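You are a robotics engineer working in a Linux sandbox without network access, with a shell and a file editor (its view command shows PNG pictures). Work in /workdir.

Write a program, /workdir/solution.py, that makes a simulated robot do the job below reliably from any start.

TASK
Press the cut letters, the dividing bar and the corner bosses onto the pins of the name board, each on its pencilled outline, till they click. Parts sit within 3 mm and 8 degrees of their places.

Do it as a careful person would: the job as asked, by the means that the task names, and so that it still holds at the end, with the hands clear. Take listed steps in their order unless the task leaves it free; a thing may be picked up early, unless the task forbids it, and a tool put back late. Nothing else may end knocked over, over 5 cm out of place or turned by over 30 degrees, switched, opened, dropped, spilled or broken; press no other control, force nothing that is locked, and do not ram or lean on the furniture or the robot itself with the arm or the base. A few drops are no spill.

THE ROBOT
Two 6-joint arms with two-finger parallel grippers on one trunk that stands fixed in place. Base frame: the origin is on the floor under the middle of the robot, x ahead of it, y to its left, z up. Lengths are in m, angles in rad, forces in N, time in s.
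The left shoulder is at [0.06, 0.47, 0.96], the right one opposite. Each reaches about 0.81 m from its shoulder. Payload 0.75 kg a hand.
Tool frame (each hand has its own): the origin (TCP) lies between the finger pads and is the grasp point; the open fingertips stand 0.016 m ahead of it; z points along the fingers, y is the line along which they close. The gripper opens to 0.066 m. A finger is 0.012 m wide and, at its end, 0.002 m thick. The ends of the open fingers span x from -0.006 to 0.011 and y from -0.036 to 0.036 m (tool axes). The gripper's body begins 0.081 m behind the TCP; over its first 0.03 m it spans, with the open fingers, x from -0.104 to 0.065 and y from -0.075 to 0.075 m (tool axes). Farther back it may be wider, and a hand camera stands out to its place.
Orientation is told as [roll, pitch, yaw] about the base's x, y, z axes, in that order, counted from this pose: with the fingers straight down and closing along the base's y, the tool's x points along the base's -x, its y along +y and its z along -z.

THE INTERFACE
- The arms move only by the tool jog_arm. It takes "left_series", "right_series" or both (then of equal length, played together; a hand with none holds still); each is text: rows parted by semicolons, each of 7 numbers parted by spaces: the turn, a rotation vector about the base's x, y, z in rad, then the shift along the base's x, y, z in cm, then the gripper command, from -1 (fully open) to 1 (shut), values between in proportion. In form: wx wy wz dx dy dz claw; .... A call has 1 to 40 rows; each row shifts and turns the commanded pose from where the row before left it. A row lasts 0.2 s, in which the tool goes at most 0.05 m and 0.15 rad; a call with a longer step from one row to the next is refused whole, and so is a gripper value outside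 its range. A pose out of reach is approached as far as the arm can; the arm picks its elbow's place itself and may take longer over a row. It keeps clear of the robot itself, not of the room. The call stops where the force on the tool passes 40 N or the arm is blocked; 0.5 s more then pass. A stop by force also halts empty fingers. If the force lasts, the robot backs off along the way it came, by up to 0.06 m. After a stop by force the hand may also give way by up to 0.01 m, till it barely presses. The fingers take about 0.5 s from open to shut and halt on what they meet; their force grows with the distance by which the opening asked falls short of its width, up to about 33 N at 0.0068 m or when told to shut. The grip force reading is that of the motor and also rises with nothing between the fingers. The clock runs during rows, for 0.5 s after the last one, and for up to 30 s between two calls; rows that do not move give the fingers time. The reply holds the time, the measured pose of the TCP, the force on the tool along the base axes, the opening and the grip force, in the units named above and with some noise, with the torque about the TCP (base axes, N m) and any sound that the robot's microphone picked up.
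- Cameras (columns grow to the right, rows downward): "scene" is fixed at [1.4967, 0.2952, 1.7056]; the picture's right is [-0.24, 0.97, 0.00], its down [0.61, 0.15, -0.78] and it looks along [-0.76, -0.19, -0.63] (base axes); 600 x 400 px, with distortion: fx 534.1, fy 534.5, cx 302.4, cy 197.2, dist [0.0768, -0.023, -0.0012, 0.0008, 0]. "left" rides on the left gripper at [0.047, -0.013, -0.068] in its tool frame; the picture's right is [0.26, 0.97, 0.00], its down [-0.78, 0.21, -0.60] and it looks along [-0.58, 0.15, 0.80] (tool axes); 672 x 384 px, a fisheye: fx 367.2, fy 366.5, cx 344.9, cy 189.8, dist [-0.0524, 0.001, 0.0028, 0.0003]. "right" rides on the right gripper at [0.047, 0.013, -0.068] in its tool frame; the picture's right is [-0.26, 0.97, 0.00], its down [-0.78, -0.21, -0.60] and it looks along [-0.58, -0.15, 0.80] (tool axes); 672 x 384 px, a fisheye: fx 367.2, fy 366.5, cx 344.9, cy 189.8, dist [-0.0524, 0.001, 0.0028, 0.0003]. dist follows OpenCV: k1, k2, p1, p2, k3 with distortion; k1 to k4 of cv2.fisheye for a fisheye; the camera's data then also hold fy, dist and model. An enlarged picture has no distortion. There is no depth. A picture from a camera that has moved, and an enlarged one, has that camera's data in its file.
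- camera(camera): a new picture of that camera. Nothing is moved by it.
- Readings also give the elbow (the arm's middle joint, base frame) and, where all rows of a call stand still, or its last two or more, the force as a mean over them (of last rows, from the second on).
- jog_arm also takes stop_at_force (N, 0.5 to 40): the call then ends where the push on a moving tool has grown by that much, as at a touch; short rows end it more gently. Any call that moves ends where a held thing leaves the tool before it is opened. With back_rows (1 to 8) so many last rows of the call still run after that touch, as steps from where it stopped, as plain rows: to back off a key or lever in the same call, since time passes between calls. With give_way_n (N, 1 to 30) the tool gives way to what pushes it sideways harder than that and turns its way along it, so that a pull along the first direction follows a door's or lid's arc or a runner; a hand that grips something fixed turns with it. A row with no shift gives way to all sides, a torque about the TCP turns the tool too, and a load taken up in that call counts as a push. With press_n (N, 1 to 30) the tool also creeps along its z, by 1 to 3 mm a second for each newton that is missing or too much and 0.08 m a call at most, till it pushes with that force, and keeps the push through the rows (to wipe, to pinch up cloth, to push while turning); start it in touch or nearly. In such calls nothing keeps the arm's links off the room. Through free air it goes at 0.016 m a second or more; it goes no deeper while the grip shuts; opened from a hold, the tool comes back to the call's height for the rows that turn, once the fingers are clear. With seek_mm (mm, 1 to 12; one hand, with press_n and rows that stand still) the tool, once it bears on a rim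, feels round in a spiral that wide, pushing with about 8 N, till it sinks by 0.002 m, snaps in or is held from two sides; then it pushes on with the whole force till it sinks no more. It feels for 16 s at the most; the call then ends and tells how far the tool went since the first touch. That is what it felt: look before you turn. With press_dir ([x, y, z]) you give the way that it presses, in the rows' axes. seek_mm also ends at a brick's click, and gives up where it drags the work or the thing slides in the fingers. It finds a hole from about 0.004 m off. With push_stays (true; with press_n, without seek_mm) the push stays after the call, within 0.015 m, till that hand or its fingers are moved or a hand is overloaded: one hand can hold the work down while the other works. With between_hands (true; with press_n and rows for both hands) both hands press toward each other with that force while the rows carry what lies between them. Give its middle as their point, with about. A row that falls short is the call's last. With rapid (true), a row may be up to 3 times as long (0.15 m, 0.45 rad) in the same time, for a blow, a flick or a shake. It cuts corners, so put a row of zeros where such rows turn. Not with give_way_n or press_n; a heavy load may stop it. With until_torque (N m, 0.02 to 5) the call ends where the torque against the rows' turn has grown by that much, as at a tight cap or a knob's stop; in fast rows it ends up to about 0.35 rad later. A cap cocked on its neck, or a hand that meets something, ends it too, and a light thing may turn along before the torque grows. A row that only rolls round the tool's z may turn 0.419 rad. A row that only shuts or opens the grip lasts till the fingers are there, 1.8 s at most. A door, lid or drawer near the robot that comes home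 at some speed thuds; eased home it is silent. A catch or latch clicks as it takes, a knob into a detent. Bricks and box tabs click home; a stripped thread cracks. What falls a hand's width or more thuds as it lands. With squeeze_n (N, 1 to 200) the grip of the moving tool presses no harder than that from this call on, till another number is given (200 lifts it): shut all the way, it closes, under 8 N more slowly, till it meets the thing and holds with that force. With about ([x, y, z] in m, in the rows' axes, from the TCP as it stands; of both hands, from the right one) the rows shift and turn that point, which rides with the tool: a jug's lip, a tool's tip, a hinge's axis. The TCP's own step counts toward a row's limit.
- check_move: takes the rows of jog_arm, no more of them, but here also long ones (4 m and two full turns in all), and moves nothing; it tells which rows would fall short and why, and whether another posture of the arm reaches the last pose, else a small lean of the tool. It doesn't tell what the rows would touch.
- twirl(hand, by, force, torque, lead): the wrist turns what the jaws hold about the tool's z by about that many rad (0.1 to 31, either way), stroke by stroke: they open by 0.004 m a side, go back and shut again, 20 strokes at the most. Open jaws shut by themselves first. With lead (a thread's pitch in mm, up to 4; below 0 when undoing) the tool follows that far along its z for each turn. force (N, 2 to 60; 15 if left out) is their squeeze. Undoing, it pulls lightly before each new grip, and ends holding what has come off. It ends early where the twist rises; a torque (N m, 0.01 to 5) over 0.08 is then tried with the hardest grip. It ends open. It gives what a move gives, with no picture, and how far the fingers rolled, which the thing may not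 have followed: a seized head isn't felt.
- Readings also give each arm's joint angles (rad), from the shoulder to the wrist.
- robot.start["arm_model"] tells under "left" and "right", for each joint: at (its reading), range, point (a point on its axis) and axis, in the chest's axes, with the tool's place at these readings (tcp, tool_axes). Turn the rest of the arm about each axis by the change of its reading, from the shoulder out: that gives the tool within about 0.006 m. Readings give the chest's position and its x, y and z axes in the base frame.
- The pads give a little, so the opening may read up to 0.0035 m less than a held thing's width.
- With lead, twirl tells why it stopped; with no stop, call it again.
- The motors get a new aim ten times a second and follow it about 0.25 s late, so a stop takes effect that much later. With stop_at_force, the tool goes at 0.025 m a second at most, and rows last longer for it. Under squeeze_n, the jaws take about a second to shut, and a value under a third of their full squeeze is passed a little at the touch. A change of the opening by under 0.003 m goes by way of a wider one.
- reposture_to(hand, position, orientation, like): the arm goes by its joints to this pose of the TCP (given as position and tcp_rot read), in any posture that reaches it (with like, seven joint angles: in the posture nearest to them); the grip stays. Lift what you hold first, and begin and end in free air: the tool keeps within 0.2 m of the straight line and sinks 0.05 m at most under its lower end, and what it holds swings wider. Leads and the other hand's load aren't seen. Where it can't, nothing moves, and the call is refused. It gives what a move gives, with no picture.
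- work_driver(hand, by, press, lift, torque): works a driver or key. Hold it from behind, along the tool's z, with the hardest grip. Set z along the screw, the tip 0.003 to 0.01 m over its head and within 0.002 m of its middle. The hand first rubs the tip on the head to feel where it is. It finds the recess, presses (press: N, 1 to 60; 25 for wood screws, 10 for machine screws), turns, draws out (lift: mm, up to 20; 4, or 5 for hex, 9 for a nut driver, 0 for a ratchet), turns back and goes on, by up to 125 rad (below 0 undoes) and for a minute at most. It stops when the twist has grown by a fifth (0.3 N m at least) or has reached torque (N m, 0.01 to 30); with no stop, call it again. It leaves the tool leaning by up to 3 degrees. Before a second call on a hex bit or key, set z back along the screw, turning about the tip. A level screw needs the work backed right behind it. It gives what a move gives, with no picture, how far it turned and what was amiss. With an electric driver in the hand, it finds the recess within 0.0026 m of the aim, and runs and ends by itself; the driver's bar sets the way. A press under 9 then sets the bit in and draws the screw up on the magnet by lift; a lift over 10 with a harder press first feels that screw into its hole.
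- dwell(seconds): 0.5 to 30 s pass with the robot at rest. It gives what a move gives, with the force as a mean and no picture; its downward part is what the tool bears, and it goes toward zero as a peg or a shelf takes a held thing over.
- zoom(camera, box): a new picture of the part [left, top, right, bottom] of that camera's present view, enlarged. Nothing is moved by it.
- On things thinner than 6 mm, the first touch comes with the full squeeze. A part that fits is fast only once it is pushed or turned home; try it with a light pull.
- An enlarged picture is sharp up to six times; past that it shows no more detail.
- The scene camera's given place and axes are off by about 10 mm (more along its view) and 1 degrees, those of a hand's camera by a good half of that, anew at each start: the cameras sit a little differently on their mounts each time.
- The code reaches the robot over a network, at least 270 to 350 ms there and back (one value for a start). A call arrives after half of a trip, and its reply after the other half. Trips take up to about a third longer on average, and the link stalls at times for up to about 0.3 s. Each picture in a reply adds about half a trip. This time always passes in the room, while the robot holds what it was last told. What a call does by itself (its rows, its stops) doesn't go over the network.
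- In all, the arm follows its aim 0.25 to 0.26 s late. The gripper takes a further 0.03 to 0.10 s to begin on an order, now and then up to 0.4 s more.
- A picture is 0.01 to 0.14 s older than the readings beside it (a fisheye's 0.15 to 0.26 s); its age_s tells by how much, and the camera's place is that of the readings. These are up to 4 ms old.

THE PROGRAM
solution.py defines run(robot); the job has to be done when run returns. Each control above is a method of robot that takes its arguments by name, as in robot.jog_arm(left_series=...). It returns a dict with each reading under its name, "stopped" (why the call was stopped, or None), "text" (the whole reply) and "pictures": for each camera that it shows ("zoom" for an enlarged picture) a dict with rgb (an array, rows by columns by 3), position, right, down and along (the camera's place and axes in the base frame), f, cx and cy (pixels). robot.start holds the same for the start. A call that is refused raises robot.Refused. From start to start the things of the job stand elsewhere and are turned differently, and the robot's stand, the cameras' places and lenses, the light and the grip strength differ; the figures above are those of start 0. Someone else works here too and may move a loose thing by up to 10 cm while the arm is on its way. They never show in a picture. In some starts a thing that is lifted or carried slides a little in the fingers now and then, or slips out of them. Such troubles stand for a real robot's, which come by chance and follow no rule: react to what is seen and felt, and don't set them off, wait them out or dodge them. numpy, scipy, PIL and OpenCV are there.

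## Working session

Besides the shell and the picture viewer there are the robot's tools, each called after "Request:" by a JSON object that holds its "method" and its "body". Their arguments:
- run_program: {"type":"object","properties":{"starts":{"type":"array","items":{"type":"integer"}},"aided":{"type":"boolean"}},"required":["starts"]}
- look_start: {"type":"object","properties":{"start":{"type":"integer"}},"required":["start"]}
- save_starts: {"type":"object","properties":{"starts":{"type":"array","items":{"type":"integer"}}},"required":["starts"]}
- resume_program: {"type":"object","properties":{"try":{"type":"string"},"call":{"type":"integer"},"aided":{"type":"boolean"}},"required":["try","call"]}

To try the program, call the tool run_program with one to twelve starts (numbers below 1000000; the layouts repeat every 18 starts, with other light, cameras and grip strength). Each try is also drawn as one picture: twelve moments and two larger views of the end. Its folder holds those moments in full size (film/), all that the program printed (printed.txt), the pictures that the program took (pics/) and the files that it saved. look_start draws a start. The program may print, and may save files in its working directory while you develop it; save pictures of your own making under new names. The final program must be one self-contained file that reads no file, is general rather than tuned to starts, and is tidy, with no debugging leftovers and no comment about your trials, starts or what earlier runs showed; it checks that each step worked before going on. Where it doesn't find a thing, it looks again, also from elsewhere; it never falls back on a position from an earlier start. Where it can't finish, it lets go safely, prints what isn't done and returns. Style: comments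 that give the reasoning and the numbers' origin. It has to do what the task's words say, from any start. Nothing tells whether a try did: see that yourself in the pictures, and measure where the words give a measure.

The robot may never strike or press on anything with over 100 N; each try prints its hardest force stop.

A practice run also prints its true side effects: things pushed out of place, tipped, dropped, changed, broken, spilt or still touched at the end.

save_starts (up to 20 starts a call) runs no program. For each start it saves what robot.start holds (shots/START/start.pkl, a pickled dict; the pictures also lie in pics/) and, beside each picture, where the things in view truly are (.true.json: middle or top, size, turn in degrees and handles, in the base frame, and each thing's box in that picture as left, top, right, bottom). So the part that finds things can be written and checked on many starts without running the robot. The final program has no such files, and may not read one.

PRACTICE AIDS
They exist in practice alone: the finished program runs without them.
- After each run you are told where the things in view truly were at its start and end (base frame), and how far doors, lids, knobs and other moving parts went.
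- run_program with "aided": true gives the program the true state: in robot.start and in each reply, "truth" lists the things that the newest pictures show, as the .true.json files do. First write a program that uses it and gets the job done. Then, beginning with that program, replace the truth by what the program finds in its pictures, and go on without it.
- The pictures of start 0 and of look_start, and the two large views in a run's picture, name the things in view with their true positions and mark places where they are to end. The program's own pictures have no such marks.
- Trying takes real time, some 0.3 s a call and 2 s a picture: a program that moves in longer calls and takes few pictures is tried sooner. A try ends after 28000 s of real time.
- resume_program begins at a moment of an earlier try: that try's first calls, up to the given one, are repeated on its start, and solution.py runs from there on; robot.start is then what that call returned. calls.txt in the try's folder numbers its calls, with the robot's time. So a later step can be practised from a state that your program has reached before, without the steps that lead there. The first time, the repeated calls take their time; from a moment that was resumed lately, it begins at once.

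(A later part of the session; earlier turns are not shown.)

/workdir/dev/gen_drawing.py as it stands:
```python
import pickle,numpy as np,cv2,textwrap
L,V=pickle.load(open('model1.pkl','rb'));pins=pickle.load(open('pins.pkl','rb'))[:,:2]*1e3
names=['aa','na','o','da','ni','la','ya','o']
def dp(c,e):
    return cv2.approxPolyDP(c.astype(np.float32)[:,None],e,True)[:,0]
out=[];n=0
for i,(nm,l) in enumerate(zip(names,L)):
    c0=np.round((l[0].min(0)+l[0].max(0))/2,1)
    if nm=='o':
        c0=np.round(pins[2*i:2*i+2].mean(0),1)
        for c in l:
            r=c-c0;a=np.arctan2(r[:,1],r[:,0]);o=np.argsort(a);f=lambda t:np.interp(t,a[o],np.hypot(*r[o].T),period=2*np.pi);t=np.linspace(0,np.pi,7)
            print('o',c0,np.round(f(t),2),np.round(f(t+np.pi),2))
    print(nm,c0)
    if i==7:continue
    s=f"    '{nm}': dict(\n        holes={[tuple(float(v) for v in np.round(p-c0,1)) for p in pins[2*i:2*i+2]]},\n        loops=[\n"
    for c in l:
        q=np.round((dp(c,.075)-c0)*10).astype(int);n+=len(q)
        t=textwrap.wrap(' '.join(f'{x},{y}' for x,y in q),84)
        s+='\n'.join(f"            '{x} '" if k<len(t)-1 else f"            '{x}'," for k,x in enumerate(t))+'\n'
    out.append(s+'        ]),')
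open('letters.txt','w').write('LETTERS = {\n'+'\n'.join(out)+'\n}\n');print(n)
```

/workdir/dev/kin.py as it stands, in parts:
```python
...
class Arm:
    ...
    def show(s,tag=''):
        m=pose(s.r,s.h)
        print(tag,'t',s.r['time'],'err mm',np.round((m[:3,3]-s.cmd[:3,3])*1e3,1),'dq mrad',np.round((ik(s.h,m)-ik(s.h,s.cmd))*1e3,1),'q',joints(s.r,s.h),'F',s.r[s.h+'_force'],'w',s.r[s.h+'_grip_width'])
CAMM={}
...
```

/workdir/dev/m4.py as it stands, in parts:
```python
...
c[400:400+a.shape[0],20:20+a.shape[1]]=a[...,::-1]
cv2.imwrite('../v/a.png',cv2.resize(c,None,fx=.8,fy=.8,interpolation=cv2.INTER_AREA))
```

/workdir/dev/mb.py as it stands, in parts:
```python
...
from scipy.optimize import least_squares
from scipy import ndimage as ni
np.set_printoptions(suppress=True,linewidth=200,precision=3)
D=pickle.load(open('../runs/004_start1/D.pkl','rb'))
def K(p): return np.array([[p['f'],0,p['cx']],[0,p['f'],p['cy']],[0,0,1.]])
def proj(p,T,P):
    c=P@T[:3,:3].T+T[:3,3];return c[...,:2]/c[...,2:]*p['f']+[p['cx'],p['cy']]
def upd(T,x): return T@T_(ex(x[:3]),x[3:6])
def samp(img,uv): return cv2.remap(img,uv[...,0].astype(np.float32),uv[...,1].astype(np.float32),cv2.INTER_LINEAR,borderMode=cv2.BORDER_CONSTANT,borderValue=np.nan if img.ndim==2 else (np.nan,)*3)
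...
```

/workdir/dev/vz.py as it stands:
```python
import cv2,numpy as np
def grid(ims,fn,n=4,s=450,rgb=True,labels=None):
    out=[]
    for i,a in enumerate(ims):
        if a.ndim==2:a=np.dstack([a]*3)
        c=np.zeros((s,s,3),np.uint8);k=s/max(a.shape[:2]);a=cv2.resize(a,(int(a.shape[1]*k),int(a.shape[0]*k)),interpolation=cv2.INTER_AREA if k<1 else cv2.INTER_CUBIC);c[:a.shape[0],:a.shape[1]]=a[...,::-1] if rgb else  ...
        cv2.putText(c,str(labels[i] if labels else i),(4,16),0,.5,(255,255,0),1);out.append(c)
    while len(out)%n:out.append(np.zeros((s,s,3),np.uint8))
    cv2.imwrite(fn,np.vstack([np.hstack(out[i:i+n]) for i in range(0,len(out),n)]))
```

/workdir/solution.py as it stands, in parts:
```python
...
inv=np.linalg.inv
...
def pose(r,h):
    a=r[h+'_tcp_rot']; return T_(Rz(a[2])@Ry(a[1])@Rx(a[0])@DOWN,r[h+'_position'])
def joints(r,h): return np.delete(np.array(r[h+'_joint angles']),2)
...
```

```bash
cd /workdir/dev; python3 - <<'E'
s=open('gen_drawing.py').read()
s=s.replace("    if i==7:continue","    if nm=='o':continue").replace("q=np.round((dp(c,.075)-c0)*10)","q=np.round((dp(smooth(c),.1)-c0)*10)")
s=s.replace("out=[];n=0","""from scipy import ndimage as ni
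def smooth(c):
    g=lambda c,s:ni.gaussian_filter1d(c,s,axis=0,mode='wrap')
    a=g(c,2.);a=a+g(c-a,2.)
    w=np.clip(g(ni.maximum_filter1d(np.linalg.norm(c-a,axis=1),5,mode='wrap'),1)/.12-.6,0,1)[:,None]
    return a*(1-w)+c*w
out=[];n=0""")
open('gen_drawing.py','w').write(s)
E
python3 gen_drawing.py | tail -1
cd ../src
cat > 10_frames.py <<'E'
import itertools

import cv2
import numpy as np
from scipy import ndimage
from scipy.spatial.transform import Rotation

MM = 1e-3
DEG = np.pi / 180
UP = np.array([0.0, 0.0, 1.0])


# ---------------------------------------------------------------------------------------------
# Frames. A pose is a 4 x 4 matrix; a small change of one is [turn (3), shift (3)] in its own axes.
# ---------------------------------------------------------------------------------------------

def frame(rotation=np.eye(3), position=(0, 0, 0)):
    rotation, position = np.asarray(rotation), np.asarray(position)
    pose = np.zeros(np.broadcast_shapes(rotation.shape[:-2], position.shape[:-1]) + (4, 4))
    pose[..., :3, :3], pose[..., :3, 3], pose[..., 3, 3] = rotation, position, 1
    return pose


def about(axis, angle):
    """Rotation about axis 0, 1 or 2; the angle may be an array."""
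    i, j = (axis + 1) % 3, (axis + 2) % 3
    rotation = np.zeros(np.shape(angle) + (3, 3))
    rotation[..., axis, axis] = 1
    rotation[..., i, i] = rotation[..., j, j] = np.cos(angle)
    rotation[..., j, i], rotation[..., i, j] = np.sin(angle), -np.sin(angle)
    return rotation


def level(x, y, z=0.0, yaw=0.0):
    return frame(about(2, yaw), (x, y, z))


def shifted(pose, shift):
    """The pose moved along the axes of the frame that it is given in."""
    return frame(pose[..., :3, :3], pose[..., :3, 3] + shift)


def inverse(pose):
    back = np.swapaxes(pose[..., :3, :3], -1, -2)
    return frame(back, -(back @ pose[..., :3, 3:])[..., 0])


def carry(pose, points):
    return np.asarray(points) @ pose[:3, :3].T + pose[:3, 3]


def turn_of(rotation):
    return Rotation.from_matrix(rotation).as_rotvec()


def turned(vector):
    return Rotation.from_rotvec(vector).as_matrix()


def yaw_of(pose):
    return np.arctan2(pose[..., 1, 0], pose[..., 0, 0])


def tilt_of(pose):
    return np.arccos(np.clip(pose[2, 2], -1, 1))


def nudge(change):
    return frame(turned(change[:3]), change[3:])


def change_between(a, b):
    step = inverse(a) @ b
    return np.r_[turn_of(step[:3, :3]), step[:3, 3]]


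def adjoint(pose):
    """Carries a small change of the child frame over into the parent's axes."""
    rotation = pose[:3, :3]
    return np.block([[rotation, np.zeros((3, 3))],
                     [np.cross(pose[:3, 3], rotation.T).T, rotation]])


def spread(turn, shift):
    """Covariance of a pose from its standard deviations (one number or three of each)."""
    return np.diag(np.r_[np.broadcast_to(turn, 3), np.broadcast_to(shift, 3)] ** 2.0)


def fuse(*estimates):
    """The weighted mean of several (pose, covariance)."""
    first = estimates[0][0]
    weights = [np.linalg.inv(cov) for _, cov in estimates]
    cov = np.linalg.inv(sum(weights))
    pull = sum(w @ change_between(first, pose) for w, (pose, _) in zip(weights, estimates))
    return first @ nudge(cov @ pull), cov


def unit(vectors):
    return vectors / (np.linalg.norm(vectors, axis=-1, keepdims=True) + 1e-12)


def ramp(value, low, high):
    return np.clip((value - low) / (high - low), 0, 1)


def wrap(angle):
    return (angle + np.pi) % (2 * np.pi) - np.pi


E
cat > 30_vision.py <<'E'
# ---------------------------------------------------------------------------------------------
# Seeing: the edges that a model should show are looked for in a picture, and its pose is fitted.
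# ---------------------------------------------------------------------------------------------

class Picture:
    """An enlarged picture, which is a plain pinhole view."""

    def __init__(self, data):
        self.rgb = np.float32(data['rgb'])
        self.f, self.centre = data['f'], np.array([data['cx'], data['cy']])
        self.told = camera_pose(data)

    def project(self, points):
        """Pixels of points given in the camera's frame."""
        return points[..., :2] / np.maximum(points[..., 2:], 1e-3) * self.f + self.centre

    def colours(self, pixels):
        """Colours at an (n, m, 2) array of pixels; NaN outside the picture."""
        return cv2.remap(self.rgb, np.float32(np.clip(pixels, -9, 9999)), None, cv2.INTER_LINEAR,
                         borderMode=cv2.BORDER_CONSTANT, borderValue=(np.nan,) * 3)

    def holds(self, pixels, border=3):
        size = np.array(self.rgb.shape[1::-1])
        return ((pixels >= border) & (pixels < size - border)).all(-1)


def camera_pose(data):
    u, _, v = np.linalg.svd(np.column_stack([data['right'], data['down'], data['along']]))
    return frame(u @ v, data['position'])


# Colour measures that don't depend on brightness. Typical values of redness: letter 0.5, letter
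# in glare 0 to 0.3, table 0.04, board -0.05. Of brassiness: boss 0.6, table 0.2, board 0.06.
def redness(c):
    return (c[..., 0] - 2 * c[..., 1] + c[..., 2]) / (c.sum(-1) + 30)


def blueness(c):
    return (c[..., 2] - c[..., 0]) / (c.sum(-1) + 30)


def brassiness(c):
    return (c[..., 1] - c[..., 2]) / (c[..., 1] + c[..., 2] + 20)


def paleness(c):
    return c.min(-1) / (c.max(-1) + 15)


def plausibility(kind, inner, outer):
    """How well the colours on the two sides of an edge suit its kind (0 to 1)."""
    bright_in, bright_out = inner.mean(-1), outer.mean(-1)
    if kind == PENCIL:
        return (ramp(np.minimum(paleness(inner), paleness(outer)), 0.5, 0.65)
                * ramp(np.minimum(bright_in, bright_out), 65, 90))
    if kind == BOARD_RIM:
        return (ramp(paleness(inner), 0.5, 0.65) * ramp(bright_in - bright_out, 5, 25)
                * ramp(paleness(inner) - paleness(outer), 0.02, 0.12))
    if kind == BRASS:
        return ramp(brassiness(inner) - brassiness(outer), 0.03, 0.15)
    if kind == FINGER:
        return ramp(bright_out - bright_in, 8, 30) * ramp(-inner.max(-1), -150, -110)
    glare = ramp(inner.min(-1), 130, 180) * ramp(inner[..., 2] - outer[..., 2], 10, 40)
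    if kind == RED:
        return np.maximum(ramp(redness(inner) - redness(outer), 0.02, 0.1), 0.6 * glare)
    if kind == BLUE:
        return np.maximum(ramp(blueness(inner) - blueness(outer), 0.03, 0.12), 0.6 * glare)
    # CREASE: a top face meets its own wall or a hole, both darker and of the part's colour.
    return (ramp(bright_in - bright_out, 2, 10)
            * ramp(np.maximum(redness(outer), blueness(outer)), 0.08, 0.2))


def edge_candidates(picture, pixels, normals, kinds, step):
    """The four likeliest edges along each normal: their offsets (pixels) and weights."""
    ticks = np.arange(-30, 31)
    colours = picture.colours(pixels[:, None] + (normals * step[:, None])[:, None] * ticks[:, None])
    inside = ndimage.minimum_filter1d(np.isfinite(colours[..., 0]), 11, axis=1)
    colours = np.nan_to_num(colours)
    light = ndimage.gaussian_filter1d(colours.mean(-1), 4, axis=1) + 25
    slope = ndimage.gaussian_filter1d(colours, 1.8, axis=1, order=1) * 4.5
    grey = slope.mean(-1, keepdims=True)
    # Shadows change brightness only, so a change of hue counts for more.
    strength = np.sqrt(0.5 * grey[..., 0] ** 2 + ((slope - grey) ** 2).sum(-1)) / light
    line, brass = kinds == PENCIL, kinds == BRASS
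    strength[line] = ndimage.gaussian_filter1d(colours[line].mean(-1), 2, axis=1,
                                               order=2) * 40 / light[line]
    strength[brass] = ndimage.gaussian_filter1d(-brassiness(colours[brass]), 1.8, axis=1,
                                                order=1) * 7
    before, after = np.roll(strength, 1, 1), np.roll(strength, -1, 1)
    weight = ((strength > before) & (strength >= after) & inside) * ramp(strength, 0.05, 0.25)
    weight[:, :5] = weight[:, -5:] = 0
    for kind in np.unique(kinds):
        rows, gap = kinds == kind, 5 if kind == PENCIL else 4
        weight[rows] *= plausibility(kind, np.roll(colours[rows], gap, 1),
                                     np.roll(colours[rows], -gap, 1))
    offset = ticks + (after - before) / (2 * np.maximum(2 * strength - before - after, 1e-6))
    best = np.argsort(-weight, axis=1)[:, :4]
    return (np.take_along_axis(offset, best, 1) * step[:, None],
            np.take_along_axis(weight, best, 1))


class Fit:
    """A model's pose in a camera's frame, its covariance, and the edges (mm) that bear it out."""

    def __init__(self, pose, cov, found, expected):
        self.pose, self.cov, self.found = pose, cov, found
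        self.share = found / max(expected, 1)


def fit(picture, model, guess, prior, windows=(2, 1, 0.5, 0.25), start=None, stride=1):
    """Fit the pose of a model, near a guess whose covariance is `prior`.

    model(pose) gives the edges in view as rows of point, tangent and kind. Each edge point is
    drawn to the picture's edges within a window (mm) that narrows from pass to pass, so clutter
    first averages out and is then left out.
    """
    pose = guess if start is None else start
    stiffness = np.linalg.inv(prior)
    information, found, expected = stiffness, 0.0, 0
    for window in windows:
        edges = model(pose)[::stride]
        if window > 0.6:
            edges = edges[edges[:, 6] != CREASE]
        seen = carry(pose, edges[:, :3])
        keep = picture.holds(picture.project(seen)) & (seen[:, 2] > 0.02)
        edges, seen = edges[keep], seen[keep]
        if len(edges) < 6:
            return Fit(pose, prior, 0.0, 0)
        pixels, scale = picture.project(seen), picture.f / seen[:, 2]
        along = unit(picture.project(carry(pose, edges[:, :3] + 1e-4 * edges[:, 3:6])) - pixels)
        normals = np.c_[-along[:, 1], along[:, 0]]
        push = np.c_[normals, -(normals * seen[:, :2]).sum(1) / seen[:, 2]] * scale[:, None]
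        push = push @ pose[:3, :3]
        jacobian = np.c_[np.cross(edges[:, :3], push), push]
        sigma = np.maximum(window * MM * scale, 0.7)
        step = np.maximum(np.maximum(sigma / 9, 0.5), 0.11 * MM * scale * (edges[:, 6] == PENCIL))
        offsets, weights = edge_candidates(picture, pixels, normals, edges[:, 6], step)
        away, change = change_between(guess, pose), np.zeros(6)
        for _ in range(5):
            near = weights * np.exp(
                -0.5 * ((offsets - (jacobian @ change)[:, None]) / sigma[:, None]) ** 2)
            mass = near.sum(1) + 1e-9
            # Neighbouring points err alike, so each counts as if it were a whole window off.
            trust = mass / (mass + 0.2) / sigma ** 2 * stride
            information = jacobian.T @ (jacobian * trust[:, None]) + stiffness
            change = np.linalg.solve(information, jacobian.T @ (
                trust * (near * offsets).sum(1) / mass) - stiffness @ away)
        pose = pose @ nudge(change)
        found, expected = np.minimum(mass, 1).sum() * stride, len(edges) * stride
    return Fit(pose, np.linalg.inv(information), found, expected)


def search(picture, model, guess, prior, radius, pitch=5 * MM, turns=(0.0,)):
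    """Like fit, but tried from a grid of shifts (and turns) in the model's own plane."""
    ticks = np.arange(-round(radius / pitch), round(radius / pitch) + 1) * pitch
    starts = [guess @ level(x, y, 0, turn) for x in ticks for y in ticks for turn in turns
              if np.hypot(x, y) <= radius + pitch / 2]
    edges = model(guess)
    stride = max(1, len(edges) // 150)
    rough = [fit(picture, lambda _: edges, guess, prior, (pitch / MM / 2, 1.2), start, stride)
             for start in starts]
    rough.sort(key=lambda result: -result.found)
    fine = [fit(picture, model, guess, prior, (1.5, 1, 0.5, 0.25), result.pose)
            for result in rough[:4]]
    return max(fine, key=lambda result: result.found)


E
cat > 20_shapes.py.in <<'E'
# ---------------------------------------------------------------------------------------------
# The drawing of the name board and its parts, measured from enlarged pictures of the pencilled
# outlines and pins, scaled by the board's 320 x 190 mm. The board's frame lies in the middle of its
# top face, x along the writing; a part's frame lies in the middle of its underside.
# ---------------------------------------------------------------------------------------------

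BOARD_HALF = np.array([160, 95]) * MM
BOARD_THICKNESS = 12 * MM
PART_HEIGHT = 12 * MM
PIN_HEIGHT, PIN_RADIUS = 9.5 * MM, 1.5 * MM

# Pin holes in mm; outlines in tenths of a mm, the outer one anticlockwise, inner ones clockwise.
@LETTERS@
# Which shape belongs where on the board (mm).
LAYOUT = [('aa', -81.4, 39.1), ('na', -17.3, 47.0), ('o', 34.5, 36.6), ('da', 85.9, 47.0),
          ('ni', -101.0, -47.5), ('la', -41.1, -54.9), ('ya', 38.3, -47.1), ('o', 109.3, -57.4),
          ('bar', 0, 0),
          ('boss', -146, 80), ('boss', 146, 80), ('boss', -146, -80), ('boss', 146, -80)]

# Kinds of edge, by what lies on their two sides.
PENCIL, BOARD_RIM, RED, BLUE, BRASS, FINGER, CREASE = range(7)


def ellipse(a, b, count=72):
    angles = np.arange(count) * 2 * np.pi / count
    return np.c_[a * np.cos(angles), b * np.sin(angles)]


def trace(loops, spacing=MM):
    """Evenly spaced points on closed loops, and the tangents there, at height zero."""
    rows = []
    for loop in loops:
        loop = np.vstack([loop, loop[:1]])
        length = np.r_[0, np.cumsum(np.linalg.norm(np.diff(loop, axis=0), axis=1))]
        at = np.linspace(0, length[-1], max(8, round(length[-1] / spacing)), endpoint=False)
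        here, ahead, behind = (
            np.column_stack([np.interp((at + d) % length[-1], length, loop[:, 0]),
                             np.interp((at + d) % length[-1], length, loop[:, 1]), 0 * at])
            for d in (0, spacing / 3, -spacing / 3))
        rows.append(np.c_[here, unit(ahead - behind)])
    return np.vstack(rows)


def of_kind(rows, kind, height=0.0):
    return np.c_[rows[:, :2], rows[:, 2] + height, rows[:, 3:6], np.full(len(rows), kind)]


def silhouette(corners, eye, kind):
    """The outline of the convex body with these corners, as seen from the eye."""
    ahead = unit(corners.mean(0) - eye)
    side = unit(np.cross(ahead, (0.6, 0.8, 0.01)))
    rays = (corners - eye) @ np.column_stack([side, np.cross(ahead, side), ahead])
    hull = corners[cv2.convexHull(np.float32(rays[:, :2] / rays[:, 2:] * 1e3), clockwise=True,
                                  returnPoints=False)[:, 0]]
    sides = np.roll(hull, -1, 0) - hull
    across = sides - np.outer(sides @ ahead, ahead)
    length = np.r_[0, np.cumsum(np.linalg.norm(across, axis=1) + 1e-9)]
    at = np.arange(0.3 * MM, length[-1], 0.7 * MM)
    index = np.searchsorted(length, at) - 1
    share = (at - length[index]) / np.diff(length)[index]
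    return of_kind(np.c_[hull[index] + sides[index] * share[:, None], unit(sides[index])], kind)


class Shape:
    """A flat part with upright walls. `turns` are the turns that leave it as it is."""
    CELL = 0.25 * MM
    height = PART_HEIGHT

    def __init__(self, name, loops, holes, kind, turns=(0.0,)):
        self.name, self.loops, self.kind, self.turns = name, loops, kind, turns
        self.holes = np.c_[np.array(holes) * MM, np.zeros(len(holes))]
        self.outline = trace(loops)
        self.hole_rims = trace([hole[:2] + ellipse(1.7 * MM, -1.7 * MM) for hole in self.holes])
        self.radius = np.linalg.norm(loops[0], axis=1).max()
        self.half = np.abs(loops[0]).max(0) + 25 * MM
        solid = np.zeros(np.int32(2 * self.half / self.CELL)[::-1], np.uint8)
        cv2.fillPoly(solid, [np.int32((loop + self.half) / self.CELL * 16) for loop in loops],
                     1, shift=4)
        self.distances = (ndimage.distance_transform_edt(1 - solid)
                          - ndimage.distance_transform_edt(solid)) * self.CELL

    def distance(self, points):
        """Distance from the outline in plan, below zero inside; about 25 mm at the most."""
        cell = np.int32((points[..., :2] + self.half) / self.CELL + 0.5)
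        rows, columns = self.distances.shape
        return self.distances[np.clip(cell[..., 1], 0, rows - 1),
                              np.clip(cell[..., 0], 0, columns - 1)]

    def hides(self, points, eye, margin=0.7 * MM):
        """Which of the points lie behind the part, seen from the eye (all in the part's frame)."""
        hidden = np.zeros(len(points), bool)
        for height in np.linspace(0, self.height, 7):
            share = (height - points[:, 2]) / (eye[2] - points[:, 2])
            crossing = points + (eye - points) * share[:, None]
            hidden |= (share > 1e-3) & (self.distance(crossing) < margin)
        return hidden

    def edges(self, eye):
        """Walls that face the eye end at their foot and show a crease on top; others end on top."""
        points, tangents = self.outline[:, :3], self.outline[:, 3:]
        rays = unit(eye - points)
        facing = (np.cross(tangents, UP) * rays).sum(1)
        foot = self.outline[facing > 0]
        foot = foot[~self.hides(foot[:, :3], eye, -0.3 * MM)]
        return np.vstack([of_kind(self.outline[facing <= 0], self.kind, self.height),
                          of_kind(foot, self.kind),
                          of_kind(self.outline[facing > 0.1], CREASE, self.height),
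                          of_kind(self.hole_rims, CREASE, self.height)])

    def model(self, pose):
        return self.edges(inverse(pose)[:3, 3])


class Boss(Shape):
    """A brass cylinder with a domed top and a blind hole below."""
    height = 17 * MM
    PROFILE = np.array([(9.5, 0), (9.5, 9), (9.1, 11.3), (8.0, 13.3), (6.2, 15.1), (3.6, 16.4),
                        (0.5, 17)]) * MM

    def __init__(self):
        super().__init__('boss', [ellipse(9.5 * MM, 9.5 * MM)], [(0, 0)], BRASS, turns=None)
        self.corners = np.vstack([np.c_[ellipse(r, r, 48), np.full(48, z)]
                                  for r, z in self.PROFILE])

    def edges(self, eye):
        return silhouette(self.corners, eye, BRASS)


def make_shapes():
    shapes = {}
    for name, letter in LETTERS.items():
        loops = [np.array([pair.split(',') for pair in loop.split()], float) * 0.1 * MM
                 for loop in letter['loops']]
        shapes[name] = Shape(name, loops, letter['holes'], RED)
    ring = [ellipse(18.55 * MM, 16.45 * MM), ellipse(7.9 * MM, -7 * MM)]
    shapes['o'] = Shape('o', ring, [(-13.26, 0), (13.26, 0)], RED, (0.0, np.pi))
    corner = ellipse(5 * MM, 5 * MM, 32)        # the bar is 190 x 12 mm with rounded corners
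    bar = np.vstack([corner[np.arange(8 * k, 8 * k + 9) % 32] + np.array([x, y]) * MM
                     for k, (x, y) in enumerate([(90, 1), (-90, 1), (-90, -1), (90, -1)])])
    shapes['bar'] = Shape('bar', [bar], [(-80, 0), (80, 0)], BLUE, (0.0, np.pi))
    shapes['boss'] = Boss()
    return shapes


SHAPES = make_shapes()
PLACES = [(SHAPES[name], level(x * MM, y * MM)) for name, x, y in LAYOUT]
PINS = np.vstack([carry(home, shape.holes) for shape, home in PLACES])
BOARD_CORNERS = BOARD_HALF * [(-1, -1), (1, -1), (1, 1), (-1, 1)]


def moved(edges, pose):
    return np.c_[carry(pose, edges[:, :3]), edges[:, 3:6] @ pose[:3, :3].T, edges[:, 6]]


BOARD_EDGES = np.vstack([of_kind(trace([BOARD_CORNERS], 1.5 * MM), BOARD_RIM)]
                        + [moved(of_kind(shape.outline, PENCIL), home) for shape, home in PLACES])


def board_edges(eye, seated=(), loose=()):
    """What the board shows to the eye, with parts (shape, pose) seated on it or lying about."""
    edges = [BOARD_EDGES] + [moved(shape.edges(carry(inverse(pose), eye)), pose)
                             for shape, pose in seated]
    owner = np.repeat(np.arange(-1, len(seated)), [len(rows) for rows in edges])
    edges = np.vstack(edges)
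    keep = np.ones(len(edges), bool)
    for index, (shape, pose) in enumerate(list(seated) + list(loose)):
        back = inverse(pose)
        keep &= (owner == index) | ~shape.hides(carry(back, edges[:, :3]), carry(back, eye))
    return edges[keep]


E
cat > ../dev/build.py <<'E'
import glob,sys,os
os.chdir(os.path.dirname(os.path.abspath(__file__)))
open('../src/20_shapes.py','w').write(open('../src/20_shapes.py.in').read().replace('@LETTERS@',open('letters.txt').read()))
s=''.join(open(f).read() for f in sorted(glob.glob('../src/*.py')))
open('sol.py','w').write(s)
if len(sys.argv)>1:
    open('../solution.py','w').write((s+''.join(open(f).read() for f in sys.argv[1:] if f!='final')).rstrip()+'\n')
E
cd ../dev; python3 build.py; cat >> vz.py <<'E'
def overlay(pic,edges,pose,crop=None,k=1):
    from sol import carry
    im=np.clip(pic.rgb,0,255).astype(np.uint8);uv=pic.project(carry(pose,edges[:,:3]))
    if crop is not None:
        lo=np.maximum(uv.min(0)-crop,0).astype(int);hi=(uv.max(0)+crop).astype(int);im=im[lo[1]:hi[1],lo[0]:hi[0]];uv=uv-lo
        if im.size==0:return np.zeros((9,9,3),np.uint8)
        k=500/max(im.shape[:2])
    im=cv2.resize(im,None,fx=k,fy=k,interpolation=cv2.INTER_CUBIC);uv=(uv+.5)*k-.5
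    col=[(0,0,255),(0,200,0),(0,255,0),(255,255,0),(0,255,255),(255,0,255),(0,255,255)]
    for (u,v),kd in zip(uv,edges[:,6]):
        if abs(u)<5e3 and abs(v)<5e3:cv2.circle(im,(int(u*16),int(v*16)),16,col[int(kd)],-1,cv2.LINE_AA,4)
    return im
E
cat > t1.py <<'E'
from sol import *;from vz import *;import pickle,json,time
np.set_printoptions(suppress=True,linewidth=200,precision=2)
D=pickle.load(open('../runs/004_start1/D.pkl','rb'))
tr=json.load(open('../shots/1/pics/000_scene.true.json'))['things'];ims=[]
for d in D:
    if not d['tag'].startswith('part'):continue
    i=int(d['tag'][4:]);sh=PLACES[i-1][0];t=tr[i];pic=Picture(d['pic'])
    W=level(*t['centre'][:2],.74,t['yaw']*DEG);g=inverse(pic.told)@W;t0=time.time()
    f=search(pic,sh.model,g,spread(3*DEG if sh.name!='boss' else 1*DEG,.015),.015)
    c=change_between(g,f.pose)
    print(i,d['h'],sh.name,'%.2f'%f.share,c[:3]/DEG,c[3:]/MM,np.sqrt(np.diag(f.cov))/np.r_[[DEG]*3,[MM]*3],'%.2fs'%(time.time()-t0))
    ims.append(overlay(pic,sh.model(f.pose),f.pose,15))
grid(ims,'../v/a.png',5,360)
E
python3 t1.py
```

```text
777
2 left na 0.75 [-0.22  1.56 -2.06] [ 3.84 -3.89 -3.37] [0.2  0.27 0.07 0.05 0.05 0.16] 0.27s
6 left la 0.73 [-1.8  -0.64 -2.02] [ 3.15  5.5  -3.25] [0.28 0.25 0.14 0.06 0.05 0.18] 0.23s
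7 left ya 0.77 [ 0.3  -2.29 -1.52] [-2.59  3.93 -4.34] [0.16 0.13 0.05 0.02 0.04 0.1 ] 0.28s
8 left o 0.75 [-1.26 -0.74 -2.29] [ 2.32  3.92 -5.2 ] [0.34 0.3  0.34 0.08 0.06 0.22] 0.25s
12 left boss 0.60 [-3.35  0.96 -0.11] [ -6.42  -2.38 -16.23] [0.83 0.57 0.98 0.07 0.16 0.93] 0.13s
13 left boss 0.63 [ 0.75 -3.5   0.02] [  3.98  -5.82 -13.98] [0.57 0.82 0.98 0.15 0.07 0.89] 0.13s
1 right aa 0.63 [-1.05  1.55 -1.33] [ 3.99 -4.84 -0.3 ] [0.29 0.26 0.09 0.05 0.05 0.14] 0.28s
3 right o 0.82 [-0.58 -2.01 -2.47] [ 0.95  6.61 -1.09] [0.3  0.38 0.33 0.06 0.06 0.23] 0.25s
4 right da 0.82 [-1.    2.42 -0.95] [ 0.41 -7.06  1.25] [0.24 0.23 0.08 0.05 0.04 0.15] 0.27s
5 right ni 0.78 [-0.47 -2.64 -0.64] [4.08 6.65 0.99] [0.2  0.22 0.09 0.04 0.04 0.14] 0.28s
9 right bar 0.89 [ 4.21  1.86 -1.22] [-13.71   4.79 -15.87] [0.18 0.53 0.06 0.24 0.03 0.29] 0.28s
10 right boss 0.61 [-2.92 -1.18 -0.09] [  5.54   2.17 -11.14] [0.78 0.62 0.98 0.1  0.14 0.91] 0.13s
11 right boss 0.56 [2.12 1.81 0.  ] [ -7.08  -3.28 -11.71] [0.71 0.75 0.98 0.14 0.13 0.89] 0.13s
```

View /workdir/v/a.png

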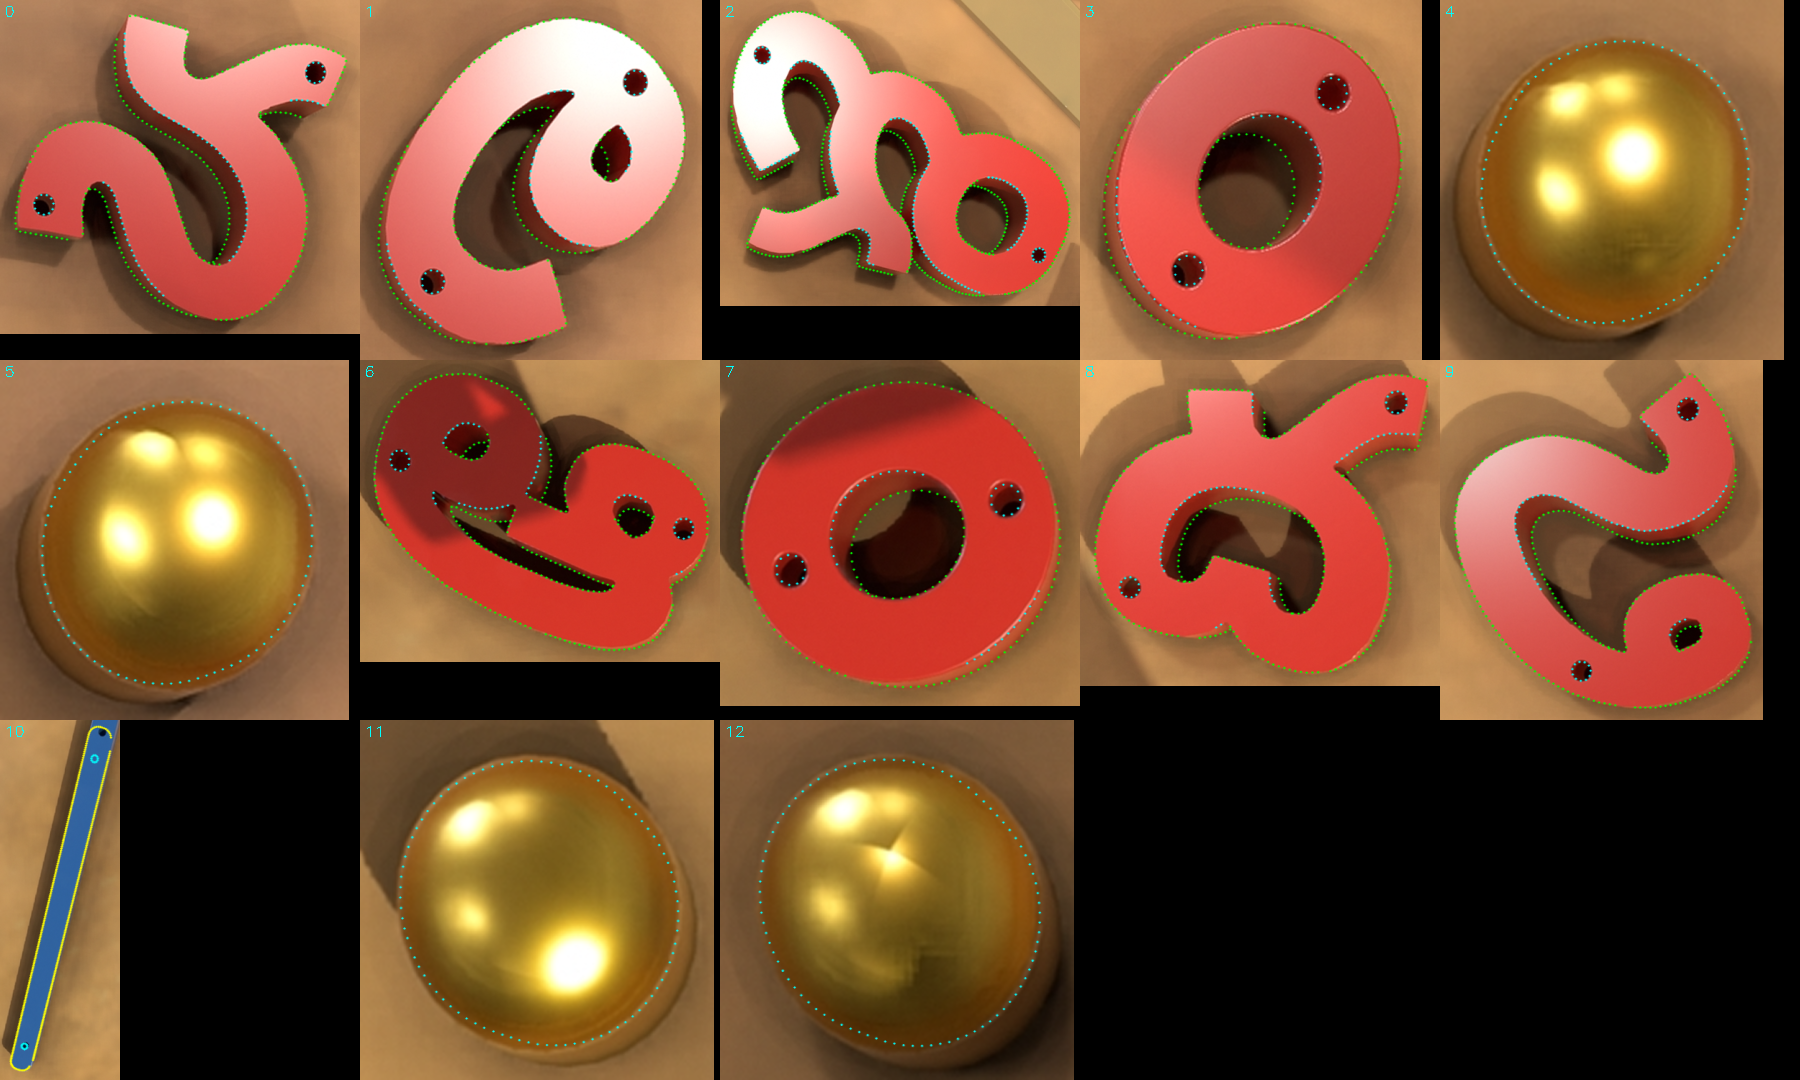

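```bash
cd /workdir/dev; cat > t2.py <<'E'
from sol import *;from vz import *;import pickle,json,time
import kin
from scipy.optimize import least_squares
np.set_printoptions(suppress=True,linewidth=200,precision=2)
D5=pickle.load(open('../runs/005_start17/D.pkl','rb'));D4=pickle.load(open('../runs/004_start1/D.pkl','rb'))
sets=[[D5[i] for i in (0,1,2)],[D5[i] for i in(26,27,28)],[D4[10],D4[15]],[D4[33],D4[37]]]
def corners(p,w,s):
    x0,x1,t0,y0,X0,X1,Y0,T1,T2,dz=p
    return np.array([(x0,y0,16+dz),(x1,y0,16),(x0,y0+t0,16+dz),(x1,y0+t0,16),(X0,Y0,-14),(X1,Y0,-14),(X0,T1,-14),(X1,T1,-14)])*MM*[1,s,1]+[0,s*w/2,0]
def model(p,w):
    def m(pose):
        e=np.vstack([silhouette(corners(p,w,s),inverse(pose)[:3,3],FINGER) for s in(-1,1)]);return e[e[:,2]>-.012]
    return m
p=np.array([-5,5,2,0,-12,16,0,12,12,0.])
V=[]
for k,S in enumerate(sets):
    for d in S:
        pic=Picture(d['pic']);h=d['h'];V.append((k,pic,d['r'][h+'_grip_width'],inverse(pic.told)@kin.pose(d['r'],h)))
G=[[v for v in V if v[0]==k][0][3] for k in range(4)]
M=[]
for k in range(4):
    _,pic,w,g=[v for v in V if v[0]==k][0]
    best=max((search(pic,model(p,w),g@level(0,0,z*MM),spread(.5*DEG,.006),.009,.003) for z in(-6,0,6)),key=lambda f:f.found);M.append(best.pose);print(best.share,change_between(g,best.pose)*1e3)
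for win in (2,1.5,1,.7,.5,.3,.3,.3):
    obs=[]
    for k,pic,w,g in V:
        E=model(p,w)(M[k]);seen=carry(M[k],E[:,:3]);uv=pic.project(seen);al=unit(pic.project(carry(M[k],E[:,:3]+1e-4*E[:,3:6]))-uv);n=np.c_[-al[:,1],al[:,0]]
        sg=win*MM*pic.f/seen[:,2];o,wt=edge_candidates(pic,uv,n,E[:,6],np.maximum(sg/9,.5));sc=wt*np.exp(-.5*(o/sg[:,None])**2);j=sc.argmax(1);ok=sc.max(1)>.1
        q=(uv+n*o[np.arange(len(o)),j][:,None])[ok];obs.append((q,E[ok,1]>0))
    def res(x):
        r=[(x[:10]-p)*.01]
        for k in range(4):r.append(change_between(G[k],M[k]@nudge(x[10+6*k:16+6*k]*1e-3))/np.r_[[.6*DEG]*3,[.005]*3]*3)
        for (k,pic,w,g),(q,side) in zip(V,obs):
            T=M[k]@nudge(x[10+6*k:16+6*k]*1e-3)
            for s in(-1,1):
                hull=cv2.convexHull(np.float32(pic.project(carry(T,corners(x[:10],w,s)))),returnPoints=False)[:,0];H=pic.project(carry(T,corners(x[:10],w,s)))[hull]
                t=unit(np.roll(H,-1,0)-H);nn=np.c_[t[:,1],-t[:,0]];r.append(((q[side==(s>0)][:,None]-H)*nn).sum(2).max(1))
        return np.concatenate(r)
    r=least_squares(res,np.r_[p,np.zeros(24)],loss='soft_l1',f_scale=1,diff_step=None,max_nfev=30);p=r.x[:10];M=[M[k]@nudge(r.x[10+6*k:16+6*k]*1e-3) for k in range(4)]
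    print(win,p,np.median(abs(r.fun)),len(r.fun))
for k in range(4):print(change_between(G[k],M[k])/np.r_[[DEG]*3,[MM]*3])
pickle.dump((p,M),open('fing.pkl','wb'))
grid([overlay(pic,model(p,w)(M[k]),M[k],20) for k,pic,w,g in V[:8]],'../v/a.png',4,450)
E
python3 t2.py
```

```text
0.4734047707657194 [-17.54 -29.19 -16.88   4.22   2.63   2.7 ]
0.5417757229422296 [ 26.43 -31.79  -9.12   4.01  -1.16  -1.46]
0.3718698573178167 [-10.04 -12.51   4.26  -1.23   0.03  -3.87]
0.3969897356753288 [ 10.5  -25.11  -3.37  -0.58   0.29  -5.74]
2 [ -3.91   5.97   1.56   0.15 -14.23  12.19   2.92  14.68  12.    -0.05] 0.18403868742983143 1450
1.5 [ -3.89   6.05   1.62   0.12 -14.42  12.07   2.99  14.84  12.    -0.07] 0.14299195988676416 1662
1 [ -3.89   6.09   1.63   0.1  -14.45  12.07   2.98  14.95  12.    -0.05] 0.12238378489159629 1669
0.7 [ -3.87   6.11   1.64   0.09 -14.44  12.06   2.97  15.01  12.    -0.02] 0.11559058675395062 1664
0.5 [ -3.87   6.12   1.64   0.09 -14.43  12.06   2.96  15.02  12.    -0.03] 0.11607422251172483 1663
0.3 [ -3.87   6.13   1.63   0.09 -14.44  12.05   2.97  15.06  12.    -0.03] 0.1143053968335046 1659
0.3 [ -3.87   6.13   1.63   0.08 -14.44  12.04   2.97  15.07  12.    -0.03] 0.11254145521166037 1660
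0.3 [ -3.87   6.13   1.62   0.09 -14.44  12.04   2.97  15.06  12.    -0.04] 0.112043841728096 1662
[0.37 0.37 0.08 2.63 3.77 3.8 ]
[-0.19 -0.05 -0.18  2.21 -1.68  0.78]
[-0.32  0.03 -0.03 -2.74  0.4   0.77]
[-0.56 -0.29  0.08 -2.1  -0.26 -0.89]
```

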